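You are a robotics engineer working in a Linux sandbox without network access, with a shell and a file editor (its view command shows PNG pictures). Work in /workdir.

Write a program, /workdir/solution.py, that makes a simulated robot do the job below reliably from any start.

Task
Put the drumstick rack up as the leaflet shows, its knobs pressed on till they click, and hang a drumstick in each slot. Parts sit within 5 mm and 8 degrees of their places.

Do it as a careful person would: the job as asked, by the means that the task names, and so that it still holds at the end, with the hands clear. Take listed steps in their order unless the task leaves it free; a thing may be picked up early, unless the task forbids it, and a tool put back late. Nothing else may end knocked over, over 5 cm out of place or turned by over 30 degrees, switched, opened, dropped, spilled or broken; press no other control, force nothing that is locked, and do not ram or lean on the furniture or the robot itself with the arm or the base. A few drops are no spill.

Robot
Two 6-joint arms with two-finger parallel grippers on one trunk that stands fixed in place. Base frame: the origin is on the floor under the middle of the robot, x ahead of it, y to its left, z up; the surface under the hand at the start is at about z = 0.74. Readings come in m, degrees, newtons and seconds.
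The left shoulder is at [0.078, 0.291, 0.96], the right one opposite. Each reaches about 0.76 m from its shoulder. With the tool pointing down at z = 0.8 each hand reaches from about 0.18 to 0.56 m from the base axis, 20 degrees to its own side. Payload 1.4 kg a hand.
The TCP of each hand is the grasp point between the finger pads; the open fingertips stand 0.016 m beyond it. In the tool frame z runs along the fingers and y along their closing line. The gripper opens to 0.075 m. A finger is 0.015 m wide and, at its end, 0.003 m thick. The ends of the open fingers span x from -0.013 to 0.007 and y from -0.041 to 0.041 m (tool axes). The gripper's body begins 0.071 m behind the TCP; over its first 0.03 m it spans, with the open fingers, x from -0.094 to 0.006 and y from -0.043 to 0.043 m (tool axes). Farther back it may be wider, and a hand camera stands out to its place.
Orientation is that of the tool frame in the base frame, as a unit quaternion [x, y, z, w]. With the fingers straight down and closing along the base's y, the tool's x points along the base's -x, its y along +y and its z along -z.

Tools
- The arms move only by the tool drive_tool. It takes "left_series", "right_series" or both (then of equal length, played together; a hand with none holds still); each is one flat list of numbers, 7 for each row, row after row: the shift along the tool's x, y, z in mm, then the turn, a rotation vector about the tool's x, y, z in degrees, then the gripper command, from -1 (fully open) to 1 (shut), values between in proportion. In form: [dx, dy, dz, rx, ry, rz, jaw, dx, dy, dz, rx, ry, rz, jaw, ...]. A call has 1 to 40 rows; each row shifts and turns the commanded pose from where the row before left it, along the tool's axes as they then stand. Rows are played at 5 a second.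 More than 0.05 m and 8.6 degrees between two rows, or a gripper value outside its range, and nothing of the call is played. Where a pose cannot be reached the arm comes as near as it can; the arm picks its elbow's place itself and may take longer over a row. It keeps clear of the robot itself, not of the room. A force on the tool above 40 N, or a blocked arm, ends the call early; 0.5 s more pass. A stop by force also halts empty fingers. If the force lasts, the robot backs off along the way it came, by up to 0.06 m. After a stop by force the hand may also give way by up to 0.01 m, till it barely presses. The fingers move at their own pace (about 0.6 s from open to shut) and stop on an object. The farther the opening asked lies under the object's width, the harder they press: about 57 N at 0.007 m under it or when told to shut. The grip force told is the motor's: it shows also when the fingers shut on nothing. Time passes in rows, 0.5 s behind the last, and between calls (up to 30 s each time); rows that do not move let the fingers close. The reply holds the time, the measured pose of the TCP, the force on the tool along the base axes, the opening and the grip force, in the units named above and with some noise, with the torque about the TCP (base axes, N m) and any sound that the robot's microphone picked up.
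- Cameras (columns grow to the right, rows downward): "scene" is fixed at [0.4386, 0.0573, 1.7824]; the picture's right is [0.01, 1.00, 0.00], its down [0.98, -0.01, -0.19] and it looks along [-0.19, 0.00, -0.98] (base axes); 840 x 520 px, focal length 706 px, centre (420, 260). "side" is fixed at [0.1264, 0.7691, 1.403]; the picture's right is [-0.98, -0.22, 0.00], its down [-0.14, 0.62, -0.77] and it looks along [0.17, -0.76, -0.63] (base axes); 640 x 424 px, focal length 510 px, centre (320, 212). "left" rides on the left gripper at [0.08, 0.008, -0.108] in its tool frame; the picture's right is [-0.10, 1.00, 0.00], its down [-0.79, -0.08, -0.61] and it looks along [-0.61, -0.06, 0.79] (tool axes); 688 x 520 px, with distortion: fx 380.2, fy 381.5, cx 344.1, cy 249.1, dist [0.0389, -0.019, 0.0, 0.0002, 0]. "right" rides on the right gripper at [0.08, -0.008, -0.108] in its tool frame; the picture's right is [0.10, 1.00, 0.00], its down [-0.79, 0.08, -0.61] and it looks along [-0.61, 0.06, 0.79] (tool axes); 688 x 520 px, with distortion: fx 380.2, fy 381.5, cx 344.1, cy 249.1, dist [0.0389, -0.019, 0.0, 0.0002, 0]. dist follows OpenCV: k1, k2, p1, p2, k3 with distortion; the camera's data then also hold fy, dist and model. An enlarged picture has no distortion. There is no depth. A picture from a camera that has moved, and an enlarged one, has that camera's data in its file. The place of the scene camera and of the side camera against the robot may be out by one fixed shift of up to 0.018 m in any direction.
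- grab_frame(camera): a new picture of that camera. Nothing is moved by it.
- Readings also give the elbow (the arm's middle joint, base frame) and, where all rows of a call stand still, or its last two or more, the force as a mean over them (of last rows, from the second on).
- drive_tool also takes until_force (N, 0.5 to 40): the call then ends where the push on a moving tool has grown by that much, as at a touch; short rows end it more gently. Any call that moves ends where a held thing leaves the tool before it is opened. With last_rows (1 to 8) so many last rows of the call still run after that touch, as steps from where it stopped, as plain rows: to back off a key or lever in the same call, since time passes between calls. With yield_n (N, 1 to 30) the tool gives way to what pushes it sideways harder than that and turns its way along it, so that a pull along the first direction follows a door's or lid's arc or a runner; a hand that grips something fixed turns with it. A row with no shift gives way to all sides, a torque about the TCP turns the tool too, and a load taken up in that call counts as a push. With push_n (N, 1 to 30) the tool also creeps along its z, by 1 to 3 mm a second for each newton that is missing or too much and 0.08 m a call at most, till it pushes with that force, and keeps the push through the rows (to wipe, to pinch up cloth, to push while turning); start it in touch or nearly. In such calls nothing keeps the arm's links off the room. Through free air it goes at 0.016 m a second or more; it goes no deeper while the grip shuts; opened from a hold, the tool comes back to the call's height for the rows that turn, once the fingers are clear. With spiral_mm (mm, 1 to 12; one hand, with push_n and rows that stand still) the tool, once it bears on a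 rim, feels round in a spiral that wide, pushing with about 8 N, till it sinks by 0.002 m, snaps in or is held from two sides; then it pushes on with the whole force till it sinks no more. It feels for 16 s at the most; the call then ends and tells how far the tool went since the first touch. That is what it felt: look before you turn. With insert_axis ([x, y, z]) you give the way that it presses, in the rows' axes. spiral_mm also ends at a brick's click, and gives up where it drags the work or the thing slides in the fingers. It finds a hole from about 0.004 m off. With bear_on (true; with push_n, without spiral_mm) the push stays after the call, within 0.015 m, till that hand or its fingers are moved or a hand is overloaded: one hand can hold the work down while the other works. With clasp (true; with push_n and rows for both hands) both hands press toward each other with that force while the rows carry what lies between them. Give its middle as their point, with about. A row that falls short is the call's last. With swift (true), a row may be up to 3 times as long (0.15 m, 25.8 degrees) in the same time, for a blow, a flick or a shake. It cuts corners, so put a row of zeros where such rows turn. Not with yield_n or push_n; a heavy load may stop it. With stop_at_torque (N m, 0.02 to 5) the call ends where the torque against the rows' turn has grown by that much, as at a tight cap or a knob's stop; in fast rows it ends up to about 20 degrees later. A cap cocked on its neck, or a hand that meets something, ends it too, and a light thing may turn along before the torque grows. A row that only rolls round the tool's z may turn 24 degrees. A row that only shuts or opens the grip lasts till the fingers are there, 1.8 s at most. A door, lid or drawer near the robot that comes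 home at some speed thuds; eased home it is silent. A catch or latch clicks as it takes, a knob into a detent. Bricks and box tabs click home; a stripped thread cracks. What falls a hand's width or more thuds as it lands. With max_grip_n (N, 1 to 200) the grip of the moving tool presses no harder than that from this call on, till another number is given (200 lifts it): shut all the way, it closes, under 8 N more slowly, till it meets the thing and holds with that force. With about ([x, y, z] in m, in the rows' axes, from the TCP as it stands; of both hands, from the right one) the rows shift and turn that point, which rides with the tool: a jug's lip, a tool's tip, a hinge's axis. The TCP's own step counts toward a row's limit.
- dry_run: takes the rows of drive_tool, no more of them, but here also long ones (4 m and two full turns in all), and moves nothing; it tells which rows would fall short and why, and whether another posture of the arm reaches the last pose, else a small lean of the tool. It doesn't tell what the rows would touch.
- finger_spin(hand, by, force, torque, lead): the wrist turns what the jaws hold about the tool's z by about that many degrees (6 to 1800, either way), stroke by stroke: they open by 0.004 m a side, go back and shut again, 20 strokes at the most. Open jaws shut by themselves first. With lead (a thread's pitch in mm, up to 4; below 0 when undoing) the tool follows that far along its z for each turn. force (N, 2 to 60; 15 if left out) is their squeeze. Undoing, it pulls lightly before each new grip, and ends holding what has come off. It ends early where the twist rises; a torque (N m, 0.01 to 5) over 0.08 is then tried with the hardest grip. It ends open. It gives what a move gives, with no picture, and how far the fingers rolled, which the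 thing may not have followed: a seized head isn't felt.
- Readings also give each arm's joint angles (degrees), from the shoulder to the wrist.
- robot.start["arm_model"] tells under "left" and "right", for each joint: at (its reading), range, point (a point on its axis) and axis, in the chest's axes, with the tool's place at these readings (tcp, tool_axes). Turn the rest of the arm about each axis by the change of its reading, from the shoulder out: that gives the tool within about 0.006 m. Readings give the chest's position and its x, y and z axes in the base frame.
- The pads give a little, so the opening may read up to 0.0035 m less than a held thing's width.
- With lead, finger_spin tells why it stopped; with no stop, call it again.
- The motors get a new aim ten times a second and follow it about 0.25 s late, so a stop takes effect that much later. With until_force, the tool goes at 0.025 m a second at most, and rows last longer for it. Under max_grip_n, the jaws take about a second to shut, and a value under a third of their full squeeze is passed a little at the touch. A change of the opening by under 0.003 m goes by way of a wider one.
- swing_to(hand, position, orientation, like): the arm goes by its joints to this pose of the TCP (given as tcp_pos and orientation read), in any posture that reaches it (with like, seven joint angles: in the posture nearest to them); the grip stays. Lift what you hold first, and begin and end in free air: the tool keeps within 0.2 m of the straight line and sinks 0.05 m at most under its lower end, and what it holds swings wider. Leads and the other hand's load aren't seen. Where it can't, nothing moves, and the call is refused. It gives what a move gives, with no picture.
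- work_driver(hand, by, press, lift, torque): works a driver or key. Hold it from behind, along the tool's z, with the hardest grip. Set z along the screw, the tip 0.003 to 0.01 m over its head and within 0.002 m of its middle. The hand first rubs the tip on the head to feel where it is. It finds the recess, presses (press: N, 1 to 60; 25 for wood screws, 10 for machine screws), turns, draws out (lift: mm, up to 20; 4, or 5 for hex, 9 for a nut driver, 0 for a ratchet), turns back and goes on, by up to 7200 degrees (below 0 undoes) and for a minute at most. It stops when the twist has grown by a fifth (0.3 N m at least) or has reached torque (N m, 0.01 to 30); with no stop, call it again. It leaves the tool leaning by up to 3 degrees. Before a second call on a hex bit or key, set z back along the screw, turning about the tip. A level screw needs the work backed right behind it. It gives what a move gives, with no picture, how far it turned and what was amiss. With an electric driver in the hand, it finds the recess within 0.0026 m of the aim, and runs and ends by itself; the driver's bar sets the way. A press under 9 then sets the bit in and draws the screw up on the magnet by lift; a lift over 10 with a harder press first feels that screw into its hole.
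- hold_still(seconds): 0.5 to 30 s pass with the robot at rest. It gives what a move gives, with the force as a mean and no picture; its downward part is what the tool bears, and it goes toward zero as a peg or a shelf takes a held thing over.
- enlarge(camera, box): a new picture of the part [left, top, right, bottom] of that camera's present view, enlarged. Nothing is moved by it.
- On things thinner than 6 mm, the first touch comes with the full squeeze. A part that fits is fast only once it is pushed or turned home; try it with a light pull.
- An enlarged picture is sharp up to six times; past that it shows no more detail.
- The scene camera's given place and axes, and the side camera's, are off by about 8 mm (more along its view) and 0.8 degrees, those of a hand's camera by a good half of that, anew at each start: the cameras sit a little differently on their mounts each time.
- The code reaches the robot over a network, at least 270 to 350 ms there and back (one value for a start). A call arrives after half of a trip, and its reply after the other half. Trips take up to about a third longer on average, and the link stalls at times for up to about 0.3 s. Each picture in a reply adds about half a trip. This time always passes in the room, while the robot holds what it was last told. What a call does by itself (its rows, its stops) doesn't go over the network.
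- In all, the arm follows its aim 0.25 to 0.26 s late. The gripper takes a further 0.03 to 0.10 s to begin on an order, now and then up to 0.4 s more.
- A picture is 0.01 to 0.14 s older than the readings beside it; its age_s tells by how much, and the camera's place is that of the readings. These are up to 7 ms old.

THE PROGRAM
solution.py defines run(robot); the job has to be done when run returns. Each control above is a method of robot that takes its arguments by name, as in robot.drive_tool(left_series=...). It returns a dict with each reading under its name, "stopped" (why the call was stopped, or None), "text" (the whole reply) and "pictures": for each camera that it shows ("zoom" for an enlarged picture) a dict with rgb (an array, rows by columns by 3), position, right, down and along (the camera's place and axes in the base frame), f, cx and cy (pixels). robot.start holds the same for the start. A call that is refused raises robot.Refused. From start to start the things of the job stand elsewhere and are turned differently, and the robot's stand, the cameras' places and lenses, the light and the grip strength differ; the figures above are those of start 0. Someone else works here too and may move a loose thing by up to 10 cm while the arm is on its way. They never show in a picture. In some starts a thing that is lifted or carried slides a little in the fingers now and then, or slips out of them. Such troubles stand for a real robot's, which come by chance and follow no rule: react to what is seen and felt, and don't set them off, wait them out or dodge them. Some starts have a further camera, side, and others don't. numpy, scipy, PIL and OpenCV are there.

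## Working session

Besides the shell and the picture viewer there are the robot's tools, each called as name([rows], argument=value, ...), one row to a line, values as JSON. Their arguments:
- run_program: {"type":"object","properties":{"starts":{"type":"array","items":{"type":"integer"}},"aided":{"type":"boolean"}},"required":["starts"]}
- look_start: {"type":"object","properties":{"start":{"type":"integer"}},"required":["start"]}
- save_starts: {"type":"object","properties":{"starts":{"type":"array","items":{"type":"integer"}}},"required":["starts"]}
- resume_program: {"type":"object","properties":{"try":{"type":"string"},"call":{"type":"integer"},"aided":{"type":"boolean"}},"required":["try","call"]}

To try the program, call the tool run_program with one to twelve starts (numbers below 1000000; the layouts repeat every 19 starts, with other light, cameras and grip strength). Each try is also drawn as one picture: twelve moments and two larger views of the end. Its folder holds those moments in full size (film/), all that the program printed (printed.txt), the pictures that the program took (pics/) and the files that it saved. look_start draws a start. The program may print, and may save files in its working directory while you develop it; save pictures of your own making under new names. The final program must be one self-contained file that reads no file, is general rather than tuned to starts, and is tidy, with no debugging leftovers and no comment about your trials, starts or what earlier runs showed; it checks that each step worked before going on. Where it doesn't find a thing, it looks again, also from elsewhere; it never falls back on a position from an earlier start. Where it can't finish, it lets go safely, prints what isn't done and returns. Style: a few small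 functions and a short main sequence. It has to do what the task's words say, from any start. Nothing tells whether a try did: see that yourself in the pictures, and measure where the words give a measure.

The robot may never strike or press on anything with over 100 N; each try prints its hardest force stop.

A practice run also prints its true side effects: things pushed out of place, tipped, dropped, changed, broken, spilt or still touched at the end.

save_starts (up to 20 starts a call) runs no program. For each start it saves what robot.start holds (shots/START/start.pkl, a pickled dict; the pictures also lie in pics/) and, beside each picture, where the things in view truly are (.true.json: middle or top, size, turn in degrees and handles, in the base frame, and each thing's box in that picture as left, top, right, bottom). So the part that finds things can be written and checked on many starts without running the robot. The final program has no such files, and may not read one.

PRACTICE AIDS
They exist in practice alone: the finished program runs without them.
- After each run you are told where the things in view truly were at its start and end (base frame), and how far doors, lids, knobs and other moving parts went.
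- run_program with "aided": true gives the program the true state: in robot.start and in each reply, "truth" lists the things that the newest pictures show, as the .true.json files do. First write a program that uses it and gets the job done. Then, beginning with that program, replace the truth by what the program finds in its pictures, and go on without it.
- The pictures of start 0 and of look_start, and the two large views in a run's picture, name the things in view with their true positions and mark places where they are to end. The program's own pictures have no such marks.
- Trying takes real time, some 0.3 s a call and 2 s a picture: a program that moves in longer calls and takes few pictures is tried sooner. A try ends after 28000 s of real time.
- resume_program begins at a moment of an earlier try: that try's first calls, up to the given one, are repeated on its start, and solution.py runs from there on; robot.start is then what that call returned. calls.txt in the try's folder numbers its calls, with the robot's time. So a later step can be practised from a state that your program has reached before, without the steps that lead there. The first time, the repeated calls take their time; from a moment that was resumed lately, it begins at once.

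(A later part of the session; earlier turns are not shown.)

View /workdir/tmp/a.png

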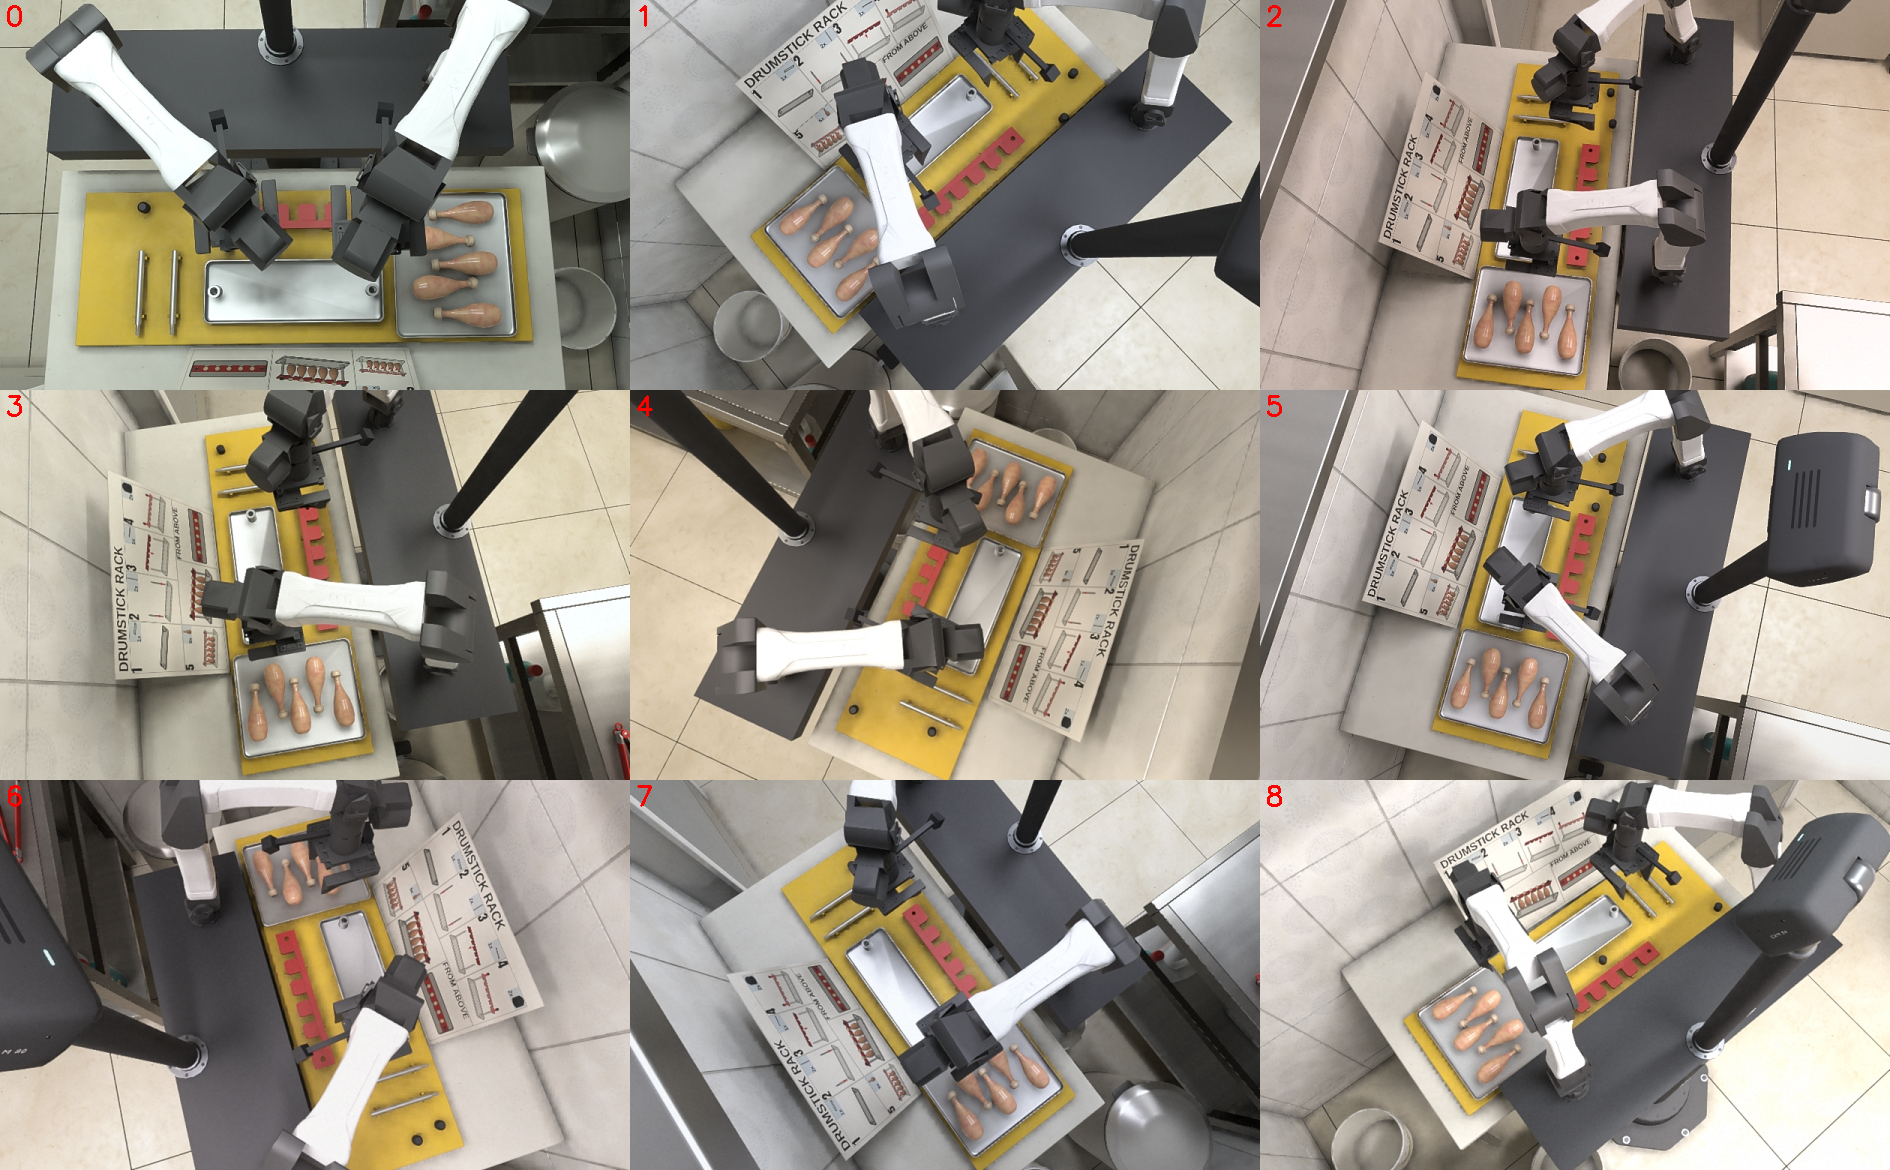

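View /workdir/tmp/b.png

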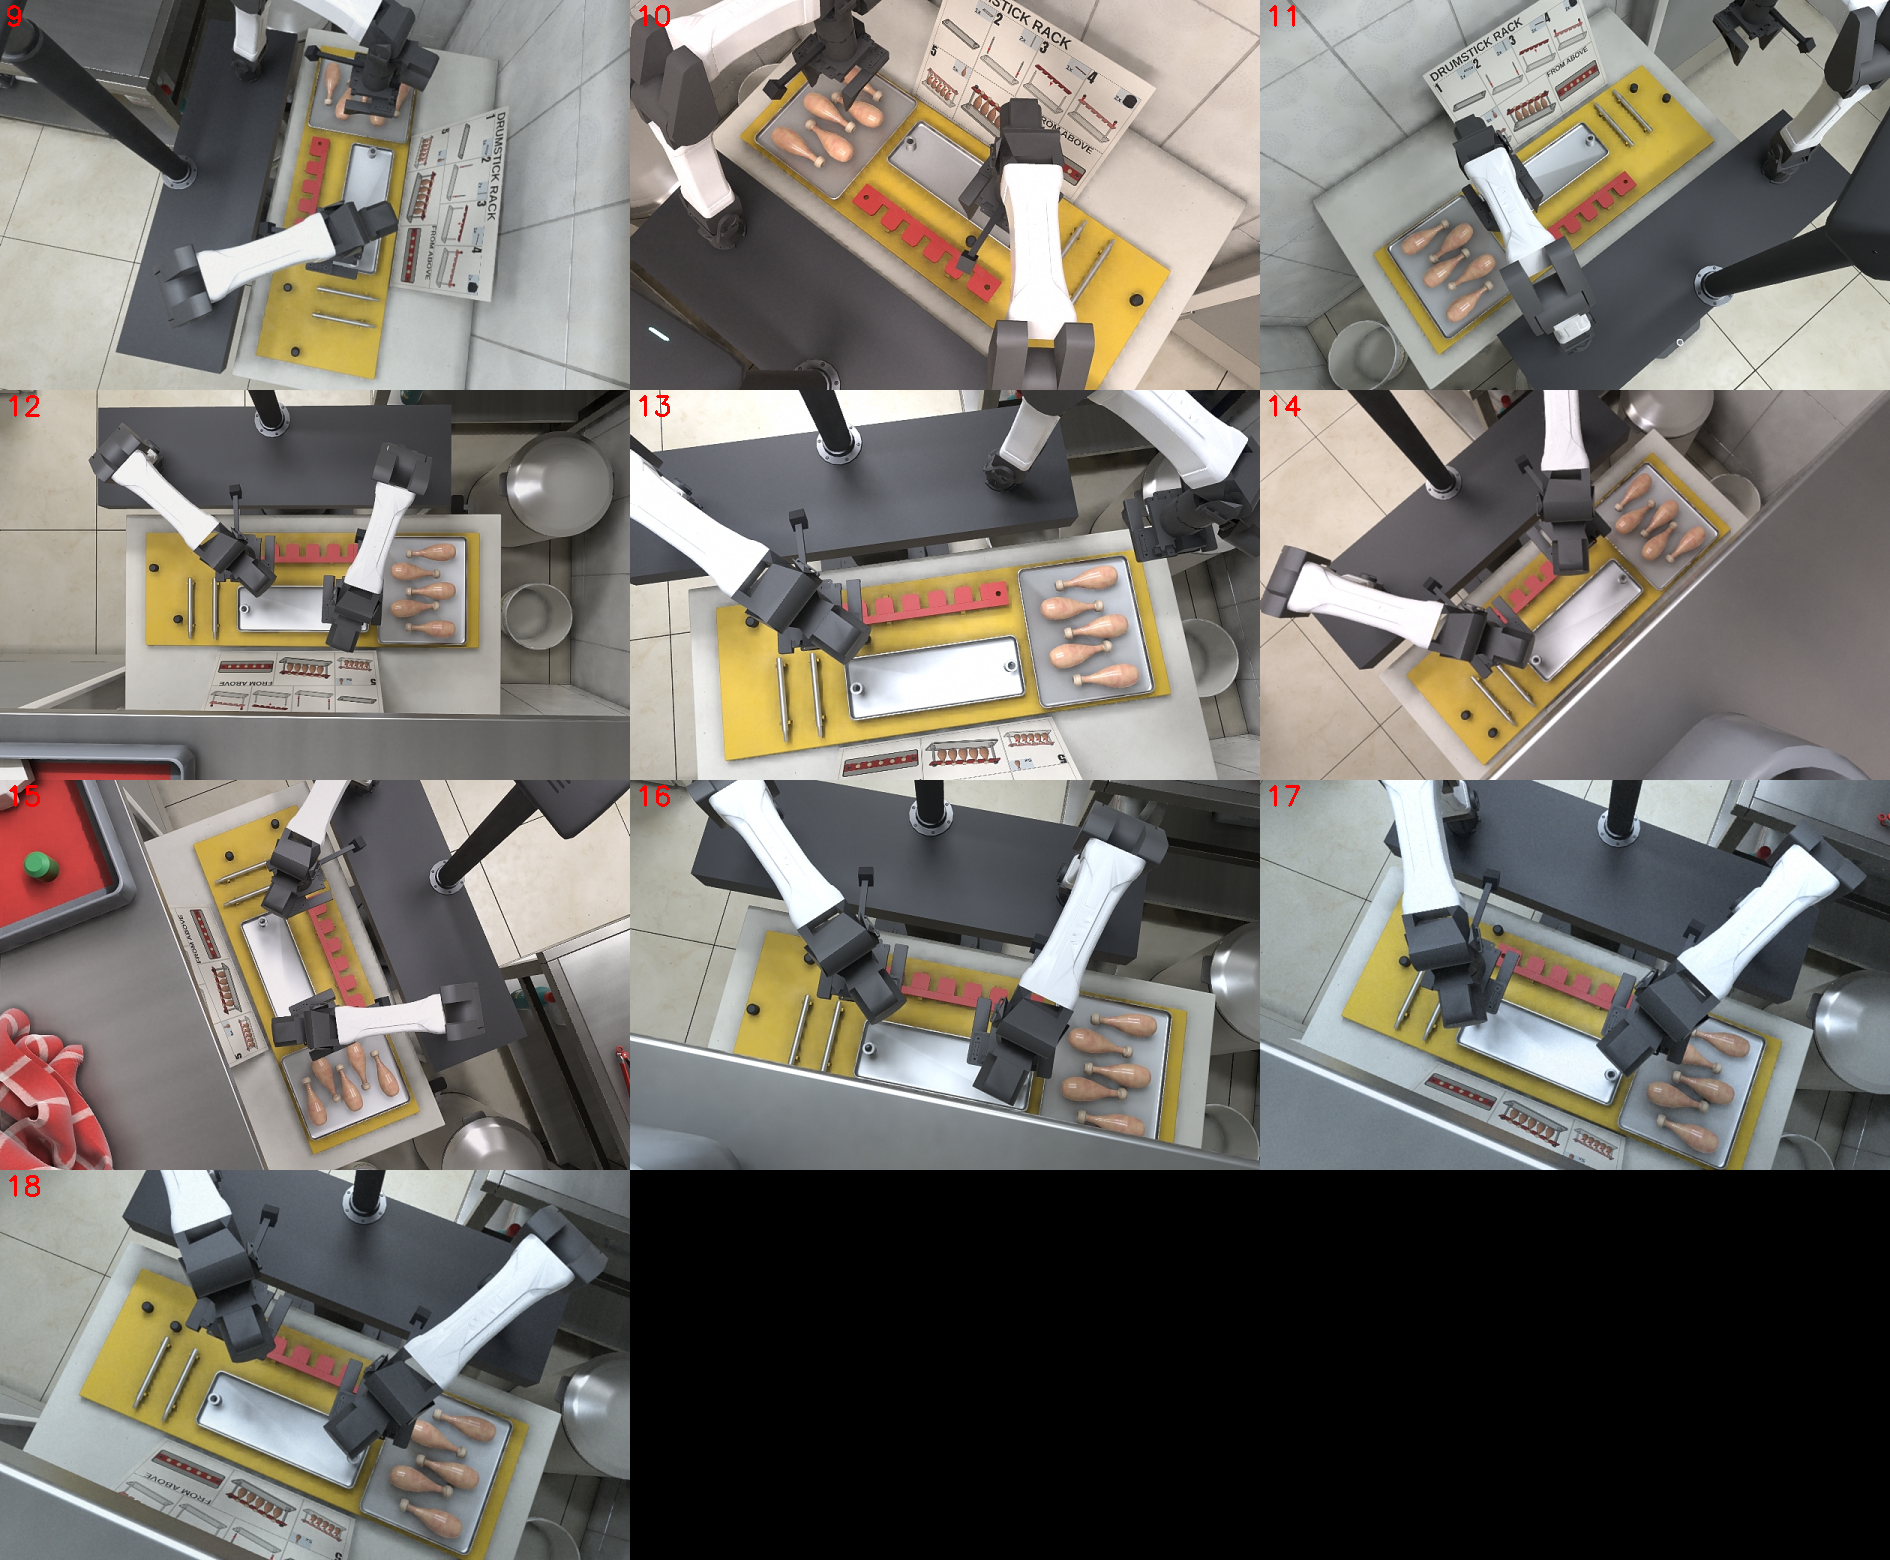

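```bash
cd /workdir; cat > tmp/tab.py <<'E'
import json,glob,pickle,numpy as np
for i in range(19):
    th={}
    for f in glob.glob(f'shots/{i}/pics/*.true.json'):
        for t in json.load(open(f))['things']:
            th[(t['name'],tuple(t.get('centre',t.get('top'))))]=t
    s=pickle.load(open(f'shots/{i}/start.pkl','rb'))
    print('==',i,s['left_tcp_pos'],s['right_tcp_pos'],s['chest position'],{c:(p['rgb'].shape[:2],p['f']) for c,p in s['pictures'].items()}, s['pictures']['scene']['position'], s['pictures']['side']['position'])
    o=''
    for k in sorted(th):
        t=th[k]
        o+=f" {t['name'].split()[-1]}{t['centre']} {t['yaw']:.0f}/{t['tilt']};"
    print(o)
E
python3 tmp/tab.py
```

```text
== 0 [0.2954, 0.1537, 1.0297] [0.2688, -0.0558, 0.9698] [-0.0001, -0.0, 0.9601] {'scene': ((520, 840), 706.0), 'right': ((520, 688), 380.2), 'left': ((520, 688), 380.2), 'side': ((424, 640), 509.6)} [0.4386 0.0573 1.7824] [0.1264 0.7691 1.403 ]
 drumstick[0.273, 0.349, 0.775] 3/94; drumstick[0.324, 0.311, 0.775] 176/94; drumstick[0.372, 0.349, 0.775] 2/94; drumstick[0.415, 0.311, 0.775] -175/94; drumstick[0.468, 0.349, 0.775] -2/94; pan[0.42, 0.02, 0.771] -90/0; leaflet[0.624, 0.029, 0.873] -91/0; board[0.37, 0.04, 0.755] -90/0; knob[0.254, -0.278, 0.764] -41/0; knob[0.333, -0.11, 0.764] 165/0; post[0.42, -0.276, 0.77] -90/90; post[0.42, -0.211, 0.77] -90/90; bar[0.275, 0.02, 0.766] -90/0; tray[0.37, 0.33, 0.761] -90/0;
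== 1 [0.286, 0.1758, 0.9945] [0.3196, -0.0993, 0.97] [-0.0001, -0.0002, 0.9601] {'scene': ((520, 840), 595.0), 'right': ((520, 688), 380.2), 'left': ((520, 688), 380.2), 'side': ((424, 640), 540.4)} [0.1254 0.228  1.7863] [ 0.0662 -0.7559  1.1396]
 drumstick[0.223, 0.399, 0.775] 3/94; drumstick[0.274, 0.361, 0.775] 176/94; drumstick[0.322, 0.399, 0.775] 2/94; drumstick[0.364, 0.361, 0.775] -175/94; drumstick[0.418, 0.399, 0.775] -2/94; pan[0.37, 0.07, 0.771] -90/0; leaflet[0.57, 0.09, 0.873] -90/0; board[0.32, 0.09, 0.755] -90/0; knob[0.18, -0.207, 0.764] -122/0; knob[0.245, -0.303, 0.764] -76/0; post[0.37, -0.225, 0.77] -90/90; post[0.37, -0.16, 0.77] -90/90; bar[0.225, 0.07, 0.766] -90/0; tray[0.32, 0.38, 0.761] -90/0;
== 2 [0.3101, 0.3196, 0.97] [0.2713, -0.0291, 0.9703] [0.0001, -0.0, 0.9601] {'scene': ((520, 840), 714.3), 'right': ((520, 688), 380.2), 'left': ((520, 688), 380.2), 'side': ((424, 640), 543.3)} [0.2227 0.6213 2.0405] [-0.1515  0.7213  1.3985]
 drumstick[0.273, 0.449, 0.775] 3/94; drumstick[0.324, 0.411, 0.775] 176/94; drumstick[0.372, 0.449, 0.775] 2/94; drumstick[0.414, 0.411, 0.775] -175/94; drumstick[0.468, 0.449, 0.775] -2/94; pan[0.42, 0.12, 0.771] -90/0; leaflet[0.62, 0.14, 0.873] -90/0; board[0.37, 0.14, 0.755] -90/0; knob[0.224, -0.123, 0.764] -103/0; knob[0.239, -0.223, 0.764] -97/0; post[0.42, -0.175, 0.77] -90/90; post[0.42, -0.11, 0.77] -90/90; bar[0.275, 0.12, 0.766] -90/0; tray[0.37, 0.43, 0.761] -90/0;
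== 3 [0.3414, 0.1972, 0.9699] [0.2628, -0.0727, 0.995] [0.0, -0.0002, 0.9599] {'scene': ((520, 840), 559.8), 'right': ((520, 688), 380.2), 'left': ((520, 688), 380.2), 'side': ((424, 640), 582.5)} [0.3301 0.3374 1.7751] [ 0.0813 -0.8335  1.0788]
 drumstick[0.273, 0.349, 0.775] 3/94; drumstick[0.324, 0.311, 0.775] 176/94; drumstick[0.372, 0.349, 0.775] 2/94; drumstick[0.414, 0.311, 0.775] -175/94; drumstick[0.468, 0.349, 0.775] -2/94; pan[0.42, 0.02, 0.771] -90/0; leaflet[0.62, 0.04, 0.873] -90/0; board[0.37, 0.04, 0.755] -90/0; knob[0.293, -0.242, 0.764] -153/0; knob[0.479, -0.341, 0.764] 128/0; post[0.42, -0.275, 0.77] -90/90; post[0.42, -0.21, 0.77] -90/90; bar[0.275, 0.02, 0.766] -90/0; tray[0.37, 0.33, 0.761] -90/0;
== 4 [0.2544, 0.0982, 1.0251] [0.3087, -0.1268, 0.9702] [-0.0001, -0.0, 0.9599] {'scene': ((520, 840), 547.4), 'right': ((520, 688), 380.2), 'left': ((520, 688), 380.2), 'side': ((424, 640), 582.5)} [ 0.3995 -0.1531  1.7685] [-0.0639  0.7979  1.1284]
 drumstick[0.273, 0.349, 0.775] 3/94; drumstick[0.324, 0.311, 0.775] 176/94; drumstick[0.372, 0.349, 0.775] 2/94; drumstick[0.414, 0.311, 0.775] -175/94; drumstick[0.468, 0.349, 0.775] -2/94; pan[0.42, 0.02, 0.771] -90/0; leaflet[0.625, 0.026, 0.873] -88/0; board[0.37, 0.04, 0.755] -90/0; knob[0.244, -0.337, 0.764] -24/0; knob[0.438, -0.309, 0.764] 13/0; post[0.42, -0.275, 0.77] -90/90; post[0.42, -0.21, 0.77] -90/90; bar[0.275, 0.02, 0.766] -90/0; tray[0.37, 0.33, 0.761] -90/0;
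== 5 [0.3034, 0.137, 0.9703] [0.3142, -0.114, 0.9699] [-0.0002, 0.0, 0.96] {'scene': ((520, 840), 714.3), 'right': ((520, 688), 380.2), 'left': ((520, 688), 380.2), 'side': ((424, 640), 582.5)} [0.2314 0.2579 2.1172] [0.1071 0.8692 1.0542]
 drumstick[0.273, 0.349, 0.775] 3/94; drumstick[0.324, 0.311, 0.775] 176/94; drumstick[0.372, 0.349, 0.775] 2/94; drumstick[0.414, 0.311, 0.775] -175/94; drumstick[0.468, 0.349, 0.775] -2/94; pan[0.42, 0.02, 0.771] -90/0; leaflet[0.625, 0.012, 0.873] -90/0; board[0.37, 0.04, 0.755] -90/0; knob[0.26, -0.176, 0.764] 31/0; knob[0.276, -0.314, 0.764] 166/0; post[0.42, -0.275, 0.77] -90/90; post[0.42, -0.21, 0.77] -90/90; bar[0.275, 0.02, 0.766] -90/0; tray[0.37, 0.33, 0.761] -90/0;
== 6 [0.3078, 0.2476, 1.0107] [0.2637, -0.07, 0.97] [-0.0001, 0.0001, 0.96] {'scene': ((520, 840), 595.0), 'right': ((520, 688), 380.2), 'left': ((520, 688), 380.2), 'side': ((424, 640), 582.5)} [ 0.1641 -0.1541  1.796 ] [-0.126   0.858   1.1746]
 drumstick[0.223, 0.399, 0.775] 3/94; drumstick[0.274, 0.361, 0.775] 176/94; drumstick[0.322, 0.399, 0.775] 2/94; drumstick[0.364, 0.361, 0.775] -175/94; drumstick[0.418, 0.399, 0.775] -2/94; pan[0.37, 0.07, 0.771] -90/0; leaflet[0.57, 0.09, 0.873] -90/0; board[0.32, 0.09, 0.755] -90/0; knob[0.371, -0.306, 0.764] -175/0; knob[0.43, -0.291, 0.764] 46/0; post[0.37, -0.225, 0.77] -90/90; post[0.37, -0.16, 0.77] -90/90; bar[0.225, 0.07, 0.766] -90/0; tray[0.32, 0.38, 0.761] -90/0;
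== 7 [0.3353, 0.292, 1.0068] [0.271, -0.0433, 0.9697] [-0.0001, -0.0, 0.9599] {'scene': ((520, 840), 546.2), 'right': ((520, 688), 380.2), 'left': ((520, 688), 380.2), 'side': ((424, 640), 492.3)} [0.4096 0.2866 1.7747] [0.0224 0.8311 1.3747]
 drumstick[0.273, 0.449, 0.775] 3/94; drumstick[0.324, 0.411, 0.775] 176/94; drumstick[0.372, 0.449, 0.775] 2/94; drumstick[0.414, 0.411, 0.775] -175/94; drumstick[0.468, 0.449, 0.775] -2/94; pan[0.42, 0.12, 0.771] -90/0; leaflet[0.62, 0.14, 0.873] -90/0; board[0.37, 0.14, 0.755] -90/0; knob[0.265, -0.238, 0.764] -52/0; knob[0.331, -0.236, 0.764] -171/0; post[0.42, -0.175, 0.77] -90/90; post[0.42, -0.11, 0.77] -90/90; bar[0.275, 0.12, 0.766] -90/0; tray[0.37, 0.43, 0.761] -90/0;
== 8 [0.3571, 0.2573, 0.9701] [0.3227, -0.0852, 0.9702] [-0.0001, -0.0001, 0.9598] {'scene': ((520, 840), 714.3), 'right': ((520, 688), 380.2), 'left': ((520, 688), 380.2), 'side': ((424, 640), 582.5)} [-0.106   0.4165  2.0601] [0.0271 0.9006 1.0982]
 drumstick[0.223, 0.399, 0.775] 3/94; drumstick[0.274, 0.361, 0.775] 176/94; drumstick[0.322, 0.399, 0.775] 2/94; drumstick[0.365, 0.361, 0.775] -175/94; drumstick[0.418, 0.399, 0.775] -2/94; pan[0.37, 0.07, 0.771] -90/0; leaflet[0.578, 0.048, 0.873] -91/0; board[0.32, 0.09, 0.755] -90/0; knob[0.21, -0.317, 0.764] -146/0; knob[0.282, 0.029, 0.764] 8/0; post[0.37, -0.226, 0.77] -90/90; post[0.37, -0.161, 0.77] -90/90; bar[0.225, 0.07, 0.766] -90/0; tray[0.32, 0.38, 0.761] -90/0;
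== 9 [0.3321, 0.2129, 0.9934] [0.314, -0.1139, 0.9703] [0.0002, 0.0001, 0.96] {'scene': ((520, 840), 530.2), 'right': ((520, 688), 380.2), 'left': ((520, 688), 380.2), 'side': ((424, 640), 582.5)} [ 0.3297 -0.2069  1.7833] [0.0103 0.8398 1.0766]
 drumstick[0.273, 0.349, 0.775] 3/94; drumstick[0.324, 0.311, 0.775] 176/94; drumstick[0.372, 0.349, 0.775] 2/94; drumstick[0.415, 0.311, 0.775] -175/94; drumstick[0.468, 0.349, 0.775] -2/94; pan[0.42, 0.02, 0.771] -90/0; leaflet[0.62, 0.04, 0.873] -90/0; board[0.37, 0.04, 0.755] -90/0; knob[0.266, -0.223, 0.764] 41/0; knob[0.316, -0.371, 0.764] 71/0; post[0.42, -0.276, 0.77] -90/90; post[0.42, -0.211, 0.77] -90/90; bar[0.275, 0.02, 0.766] -90/0; tray[0.37, 0.33, 0.761] -90/0;
== 10 [0.3501, 0.2763, 0.9698] [0.323, -0.0897, 0.9699] [-0.0001, 0.0001, 0.9598] {'scene': ((520, 840), 714.3), 'right': ((520, 688), 380.2), 'left': ((520, 688), 380.2), 'side': ((424, 640), 582.5)} [ 0.1027 -0.1594  1.788 ] [-0.425   0.8067  1.5778]
 drumstick[0.273, 0.349, 0.775] 3/94; drumstick[0.324, 0.311, 0.775] 176/94; drumstick[0.372, 0.349, 0.775] 2/94; drumstick[0.414, 0.311, 0.775] -175/94; drumstick[0.468, 0.349, 0.775] -2/94; pan[0.42, 0.02, 0.771] -90/0; leaflet[0.62, 0.04, 0.873] -90/0; board[0.37, 0.04, 0.755] -90/0; knob[0.33, -0.052, 0.764] -84/0; knob[0.427, -0.372, 0.764] 68/0; post[0.42, -0.275, 0.77] -90/90; post[0.42, -0.21, 0.77] -90/90; bar[0.275, 0.02, 0.766] -90/0; tray[0.37, 0.33, 0.761] -90/0;
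== 11 [0.308, 0.2498, 0.9695] [0.2982, -0.3981, 0.9675] [-0.0002, -0.0002, 0.96] {'scene': ((520, 840), 580.7), 'right': ((520, 688), 380.2), 'left': ((520, 688), 380.2), 'side': ((424, 640), 582.5)} [0.065  0.2993 1.8041] [ 0.5185 -1.147   2.0757]
 drumstick[0.273, 0.449, 0.775] 3/94; drumstick[0.324, 0.411, 0.775] 176/94; drumstick[0.372, 0.449, 0.775] 2/94; drumstick[0.414, 0.411, 0.775] -175/94; drumstick[0.468, 0.449, 0.775] -2/94; pan[0.42, 0.12, 0.771] -90/0; leaflet[0.632, 0.022, 0.873] -90/0; board[0.37, 0.14, 0.755] -90/0; knob[0.393, -0.277, 0.764] -36/0; knob[0.472, -0.227, 0.764] 55/0; post[0.42, -0.175, 0.77] -90/90; post[0.42, -0.11, 0.77] -90/90; bar[0.275, 0.12, 0.766] -90/0; tray[0.37, 0.43, 0.761] -90/0;
== 12 [0.3461, 0.1922, 0.9699] [0.2675, -0.0469, 0.9704] [0.0002, 0.0, 0.96] {'scene': ((520, 840), 714.3), 'right': ((520, 688), 380.2), 'left': ((520, 688), 380.2), 'side': ((424, 640), 582.5)} [0.3484 0.1502 2.1579] [-0.2828 -0.9793  2.0511]
 drumstick[0.273, 0.399, 0.775] 3/94; drumstick[0.324, 0.361, 0.775] 176/94; drumstick[0.372, 0.399, 0.775] 2/94; drumstick[0.414, 0.361, 0.775] -175/94; drumstick[0.468, 0.399, 0.775] -2/94; pan[0.42, 0.07, 0.771] -90/0; leaflet[0.629, 0.055, 0.873] -89/0; board[0.37, 0.09, 0.755] -90/0; knob[0.314, -0.324, 0.764] -20/0; knob[0.449, -0.259, 0.764] 4/0; post[0.42, -0.225, 0.77] -90/90; post[0.42, -0.16, 0.77] -90/90; bar[0.275, 0.07, 0.766] -90/0; tray[0.37, 0.38, 0.761] -90/0;
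== 13 [0.2, 0.5202, 0.969] [0.2707, -0.0339, 0.9701] [0.0, -0.0, 0.9601] {'scene': ((520, 840), 680.1), 'right': ((520, 688), 380.2), 'left': ((520, 688), 380.2), 'side': ((424, 640), 582.5)} [0.4411 0.1293 1.7766] [-0.2953 -0.5904  2.2495]
 drumstick[0.273, 0.449, 0.775] 3/94; drumstick[0.324, 0.411, 0.775] 176/94; drumstick[0.372, 0.449, 0.775] 2/94; drumstick[0.414, 0.411, 0.775] -175/94; drumstick[0.468, 0.449, 0.775] -2/94; pan[0.42, 0.12, 0.771] -90/0; leaflet[0.624, 0.128, 0.873] -90/0; board[0.37, 0.14, 0.755] -90/0; knob[0.261, -0.225, 0.764] -36/0; knob[0.327, -0.006, 0.764] 20/0; post[0.42, -0.175, 0.77] -90/90; post[0.42, -0.11, 0.77] -90/90; bar[0.275, 0.12, 0.766] -90/0; tray[0.37, 0.43, 0.761] -90/0;
== 14 [0.255, 0.0961, 1.0201] [0.3016, -0.1427, 0.9699] [0.0, -0.0001, 0.96] {'scene': ((520, 840), 543.6), 'right': ((520, 688), 380.2), 'left': ((520, 688), 380.2), 'side': ((424, 640), 509.7)} [ 0.4616 -0.0505  1.7916] [0.0607 0.7689 1.3477]
 drumstick[0.273, 0.349, 0.775] 3/94; drumstick[0.324, 0.311, 0.775] 176/94; drumstick[0.372, 0.349, 0.775] 2/94; drumstick[0.415, 0.311, 0.775] -175/94; drumstick[0.468, 0.349, 0.775] -2/94; pan[0.42, 0.02, 0.771] -90/0; leaflet[0.629, 0.011, 0.873] -92/0; board[0.37, 0.04, 0.755] -90/0; knob[0.399, -0.349, 0.764] -27/0; knob[0.476, -0.328, 0.764] 47/0; post[0.42, -0.276, 0.77] -90/90; post[0.42, -0.211, 0.77] -90/90; bar[0.275, 0.02, 0.766] -90/0; tray[0.37, 0.33, 0.761] -90/0;
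== 15 [0.3313, 0.215, 0.9697] [0.2638, -0.0699, 1.0198] [-0.0002, -0.0001, 0.9601] {'scene': ((520, 840), 714.3), 'right': ((520, 688), 380.2), 'left': ((520, 688), 380.2), 'side': ((424, 640), 538.6)} [0.3847 0.1848 2.1483] [0.0406 0.7646 1.4037]
 drumstick[0.273, 0.399, 0.775] 3/94; drumstick[0.324, 0.361, 0.775] 176/94; drumstick[0.372, 0.399, 0.775] 2/94; drumstick[0.415, 0.361, 0.775] -175/94; drumstick[0.468, 0.399, 0.775] -2/94; pan[0.42, 0.07, 0.771] -90/0; leaflet[0.63, 0.027, 0.873] -89/0; board[0.37, 0.09, 0.755] -90/0; knob[0.294, -0.317, 0.764] -92/0; knob[0.439, -0.28, 0.764] 177/0; post[0.42, -0.226, 0.77] -90/90; post[0.42, -0.161, 0.77] -90/90; bar[0.275, 0.07, 0.766] -90/0; tray[0.37, 0.38, 0.761] -90/0;
== 16 [0.3301, 0.2159, 0.9701] [0.2737, -0.0246, 0.97] [0.0001, -0.0001, 0.9599] {'scene': ((520, 840), 714.3), 'right': ((520, 688), 380.2), 'left': ((520, 688), 380.2), 'side': ((424, 640), 582.5)} [0.4657 0.1398 1.796 ] [0.1149 0.9641 1.0867]
 drumstick[0.273, 0.449, 0.775] 3/94; drumstick[0.324, 0.411, 0.775] 176/94; drumstick[0.372, 0.449, 0.775] 2/94; drumstick[0.414, 0.411, 0.775] -175/94; drumstick[0.468, 0.449, 0.775] -2/94; pan[0.42, 0.12, 0.771] -90/0; leaflet[0.62, 0.14, 0.873] -90/0; board[0.37, 0.14, 0.755] -90/0; knob[0.265, -0.193, 0.764] -80/0; knob[0.389, -0.279, 0.764] -48/0; post[0.42, -0.175, 0.77] -90/90; post[0.42, -0.11, 0.77] -90/90; bar[0.275, 0.12, 0.766] -90/0; tray[0.37, 0.43, 0.761] -90/0;
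== 17 [0.2842, 0.1746, 1.0] [0.3168, -0.105, 0.9905] [-0.0001, 0.0, 0.9599] {'scene': ((520, 840), 665.7), 'right': ((520, 688), 380.2), 'left': ((520, 688), 380.2), 'side': ((424, 640), 582.5)} [0.4397 0.0994 1.7723] [-0.0716 -1.0252  1.3747]
 drumstick[0.273, 0.349, 0.775] 3/94; drumstick[0.324, 0.311, 0.775] 176/94; drumstick[0.372, 0.349, 0.775] 2/94; drumstick[0.415, 0.311, 0.775] -175/94; drumstick[0.468, 0.349, 0.775] -2/94; pan[0.42, 0.02, 0.771] -90/0; leaflet[0.623, 0.036, 0.873] -89/0; board[0.37, 0.04, 0.755] -90/0; knob[0.226, -0.165, 0.764] -175/0; knob[0.364, -0.321, 0.764] -172/0; post[0.42, -0.276, 0.77] -90/90; post[0.42, -0.211, 0.77] -90/90; bar[0.275, 0.02, 0.766] -90/0; tray[0.37, 0.33, 0.761] -90/0;
== 18 [0.2954, 0.1551, 0.9699] [0.2589, -0.0855, 1.0221] [0.0, 0.0001, 0.9599] {'scene': ((520, 840), 678.8), 'right': ((520, 688), 380.2), 'left': ((520, 688), 380.2), 'side': ((424, 640), 582.5)} [0.4476 0.1019 1.7812] [-0.2072  0.6012  1.8922]
 drumstick[0.273, 0.349, 0.775] 3/94; drumstick[0.324, 0.311, 0.775] 176/94; drumstick[0.372, 0.349, 0.775] 2/94; drumstick[0.415, 0.311, 0.775] -175/94; drumstick[0.468, 0.349, 0.775] -2/94; pan[0.42, 0.02, 0.771] -90/0; leaflet[0.626, 0.011, 0.873] -90/0; board[0.37, 0.04, 0.755] -90/0; knob[0.297, -0.345, 0.764] 150/0; knob[0.312, -0.272, 0.764] -54/0; post[0.42, -0.276, 0.77] -90/90; post[0.42, -0.211, 0.77] -90/90; bar[0.275, 0.02, 0.766] -90/0; tray[0.37, 0.33, 0.761] -90/0;
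```

look_start(start=10)

```text
time_s: 0.0
left_tcp_pos: [0.3501, 0.2763, 0.9698]
left_orientation: [0.001, 1.0, 0.003, 0.003]
left_wrist_force: [-0.8, 0.8, 0.2]
left_moment: [0.02, 0.0, -0.01]
left_opening: 0.075
left_grip_force: 0.0
left_joint angles: [4.3, 13.5, 0.0, 91.7, 74.5, 90.4, 4.1]
left_elbow: [0.1411, 0.294, 1.2171]
right_tcp_pos: [0.323, -0.0897, 0.9699]
right_orientation: [-0.002, 1.0, -0.001, 0.003]
right_wrist_force: [-0.3, 0.2, -0.2]
right_moment: [0.06, 0.0, 0.01]
right_opening: 0.075
right_grip_force: 0.0
right_joint angles: [34.6, 22.0, 0.0, 80.5, 77.3, 90.3, 34.3]
right_elbow: [0.158, -0.232, 1.2049]
chest position: [-0.0001, 0.0001, 0.9598]
chest axes: [[1.0, 0.0004, 0.0], [-0.0004, 1.0, 0.0], [0.0, 0.0, 1.0]]
pictures: runs/002_start10/pics/000_scene.png, runs/002_start10/pics/000_right.png, runs/002_start10/pics/000_left.png, runs/002_start10/pics/000_side.png
```

```bash
cd /workdir; python3 -c "
import cv2, numpy as np
ims=[cv2.imread(f'shots/{i}/pics/000_side.png') for i in range(19)]
ims=[cv2.resize(i,(480,318),interpolation=cv2.INTER_AREA) for i in ims]
for i,im in enumerate(ims): cv2.putText(im,str(i),(5,25),0,0.9,(0,0,255),2)
ims.append(np.zeros_like(ims[0]))
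cv2.imwrite('tmp/a.png',np.vstack([np.hstack(ims[i*4:i*4+4]) for i in range(5)]))
"
```

```text
(no output)
```

View /workdir/tmp/a.png

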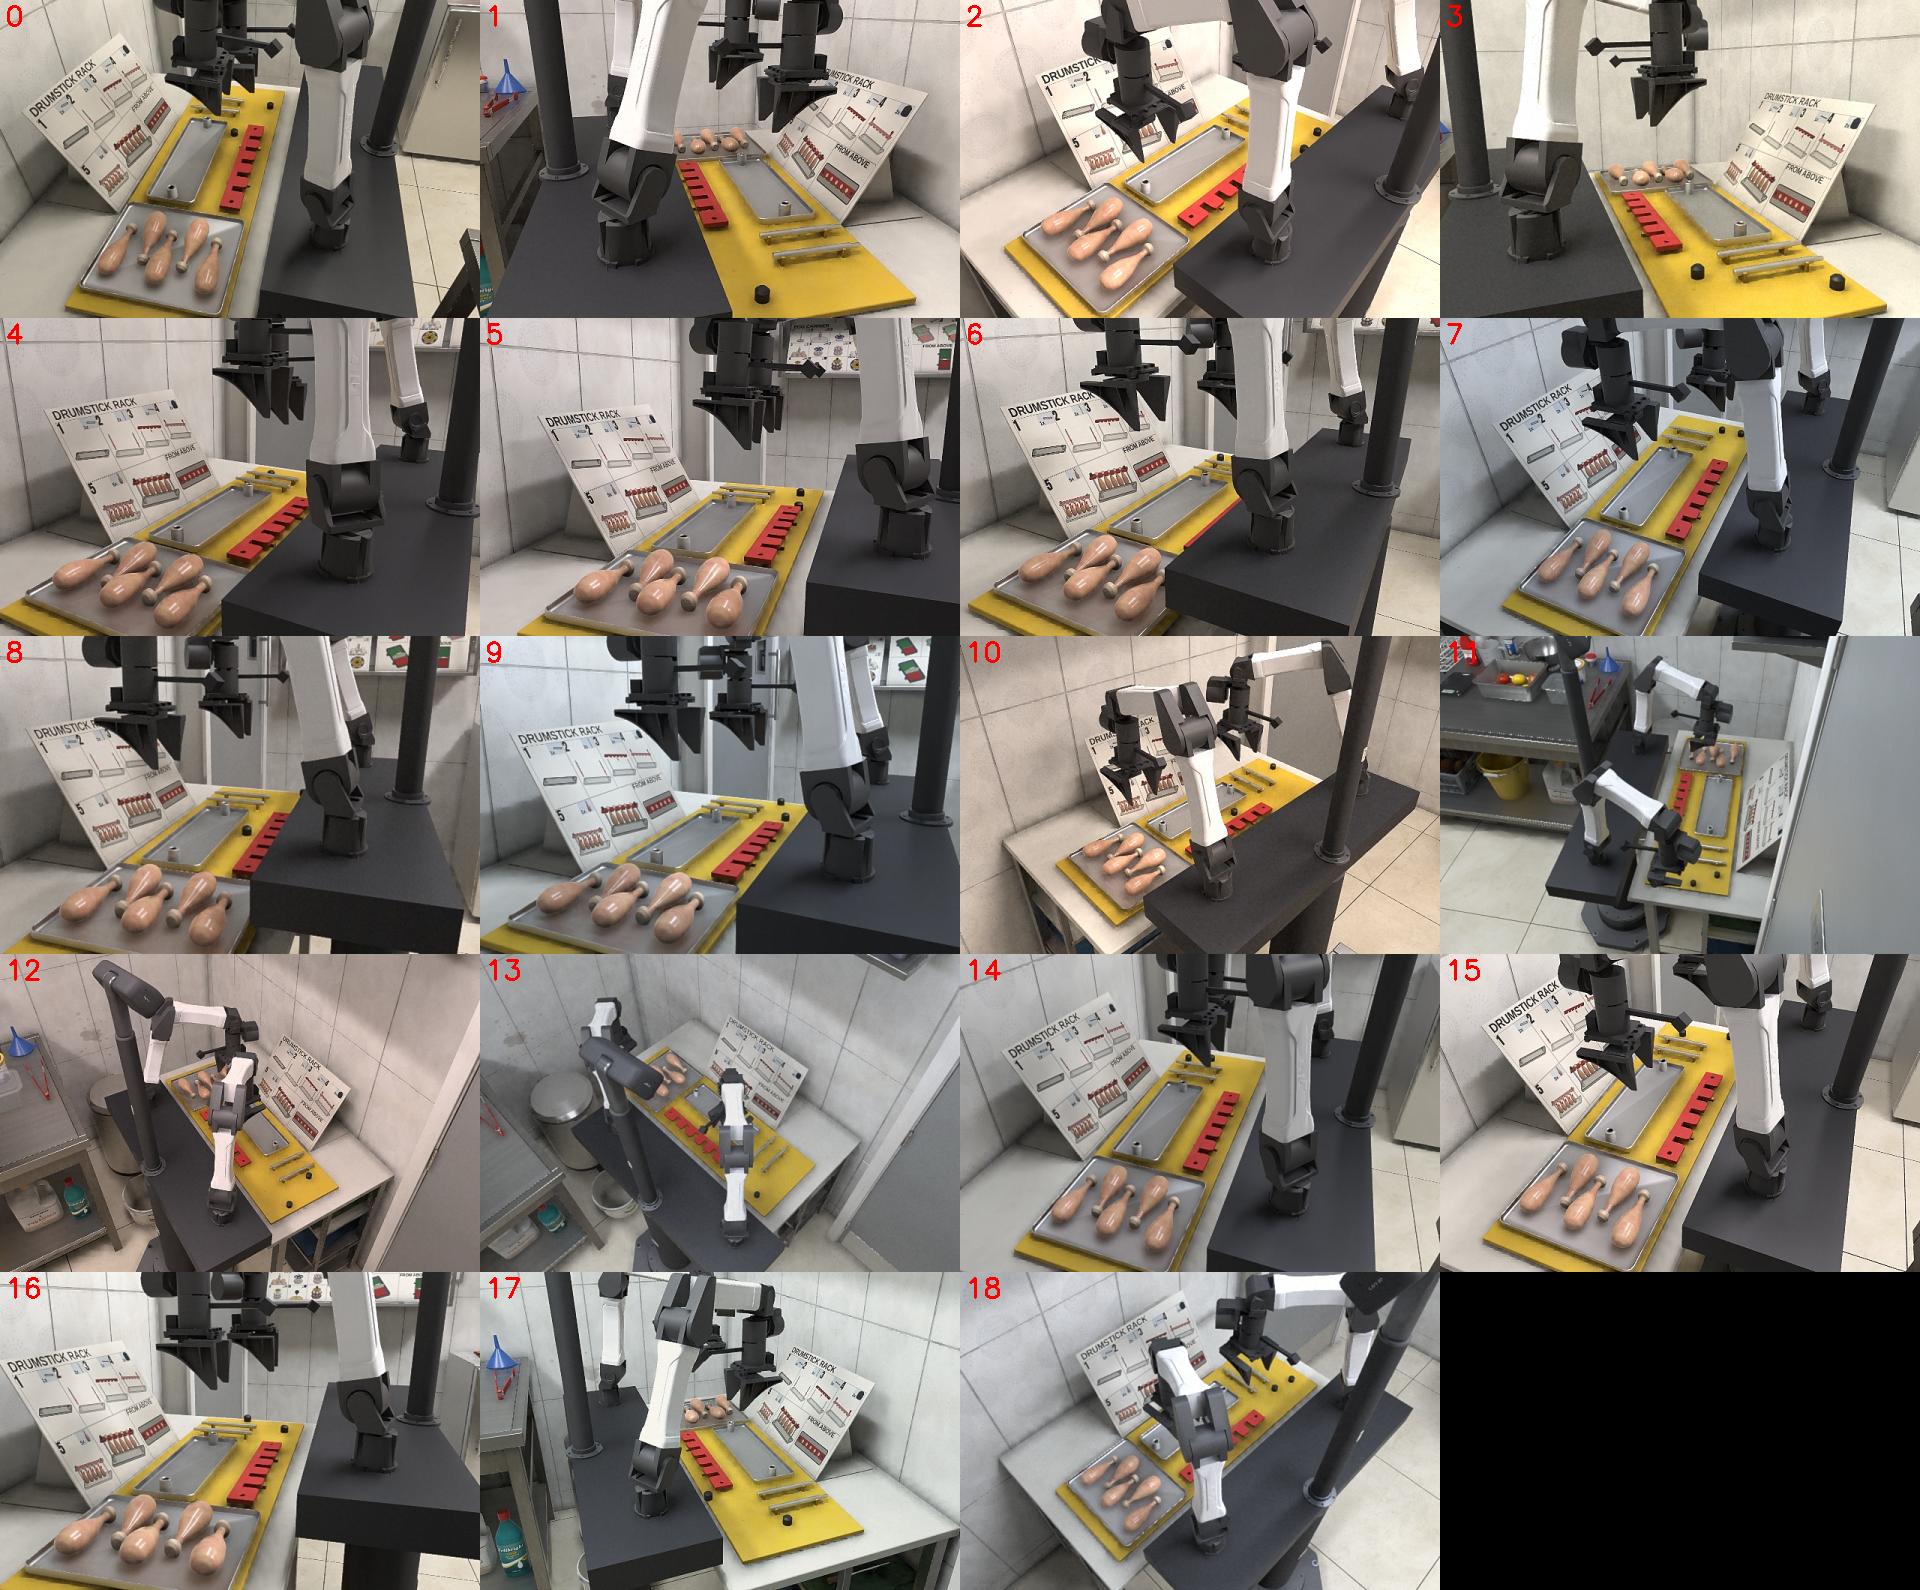

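View /workdir/runs/002_start10/pics/000_scene.png

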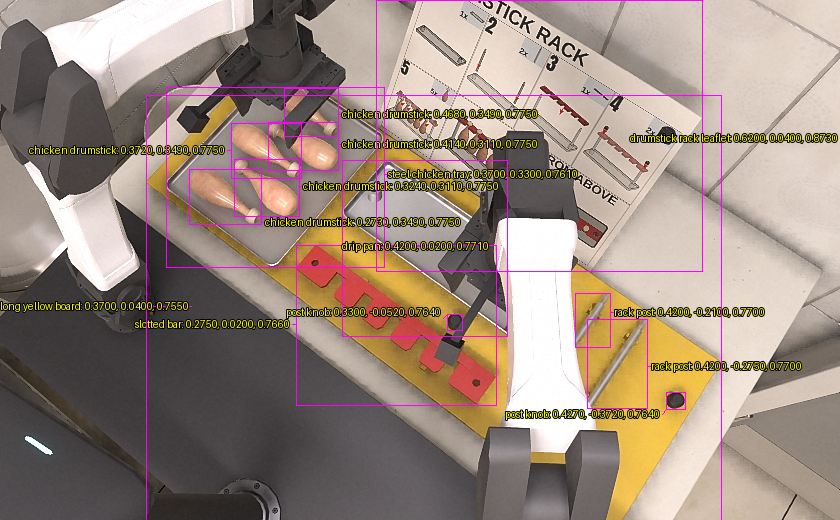

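```bash
cd /workdir; cat > solution.py <<'E'
import numpy as np, cv2, pickle
from scipy.spatial.transform import Rotation as Rot
def proj(p,X):
    d=np.array(X)-p['position']; z=d@p['along']
    return np.array([p['cx']+p['f']*(d@p['right'])/z,p['cy']+p['f']*(d@p['down'])/z])
def run(robot):
    print([a for a in dir(robot) if not a.startswith('_')])
    s=robot.start
    print(s.keys())
    print(s.get('truth'))
    r=robot.swing_to(hand='left',position=[0.25,0.52,1.02],orientation=[0,1,0,0])
    print(r['text'])
    r=robot.swing_to(hand='right',position=[0.25,-0.52,1.02],orientation=[0,1,0,0])
    print(r['text'])
    for cam in ('scene','side'):
        r=robot.grab_frame(camera=cam); p=r['pictures'][cam]
        print(r['text'])
        for name,X,w in [('leaf',[0.62,0.04,0.873],0.28),('posts',[0.42,-0.24,0.77],0.1),('bar',[0.275,0.12,0.766],0.1),('sock',[0.42,0.17,0.77],0.07),('drum',[0.3,0.33,0.775],0.1)]:
            c=proj(p,X); h=p['f']*w/((np.array(X)-p['position'])@p['along'])
            H,W=p['rgb'].shape[:2]
            box=[int(max(0,c[0]-h)),int(max(0,c[1]-h*0.75)),int(min(W,c[0]+h)),int(min(H,c[1]+h*0.75))]
            try:
                z=robot.enlarge(camera=cam,box=box)
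                print(name,box,z['text'],{k:(v if k!='rgb' else v.shape) for k,v in z['pictures']['zoom'].items()})
            except robot.Refused as e: print(name,e)
E
```

```text
(no output)
```

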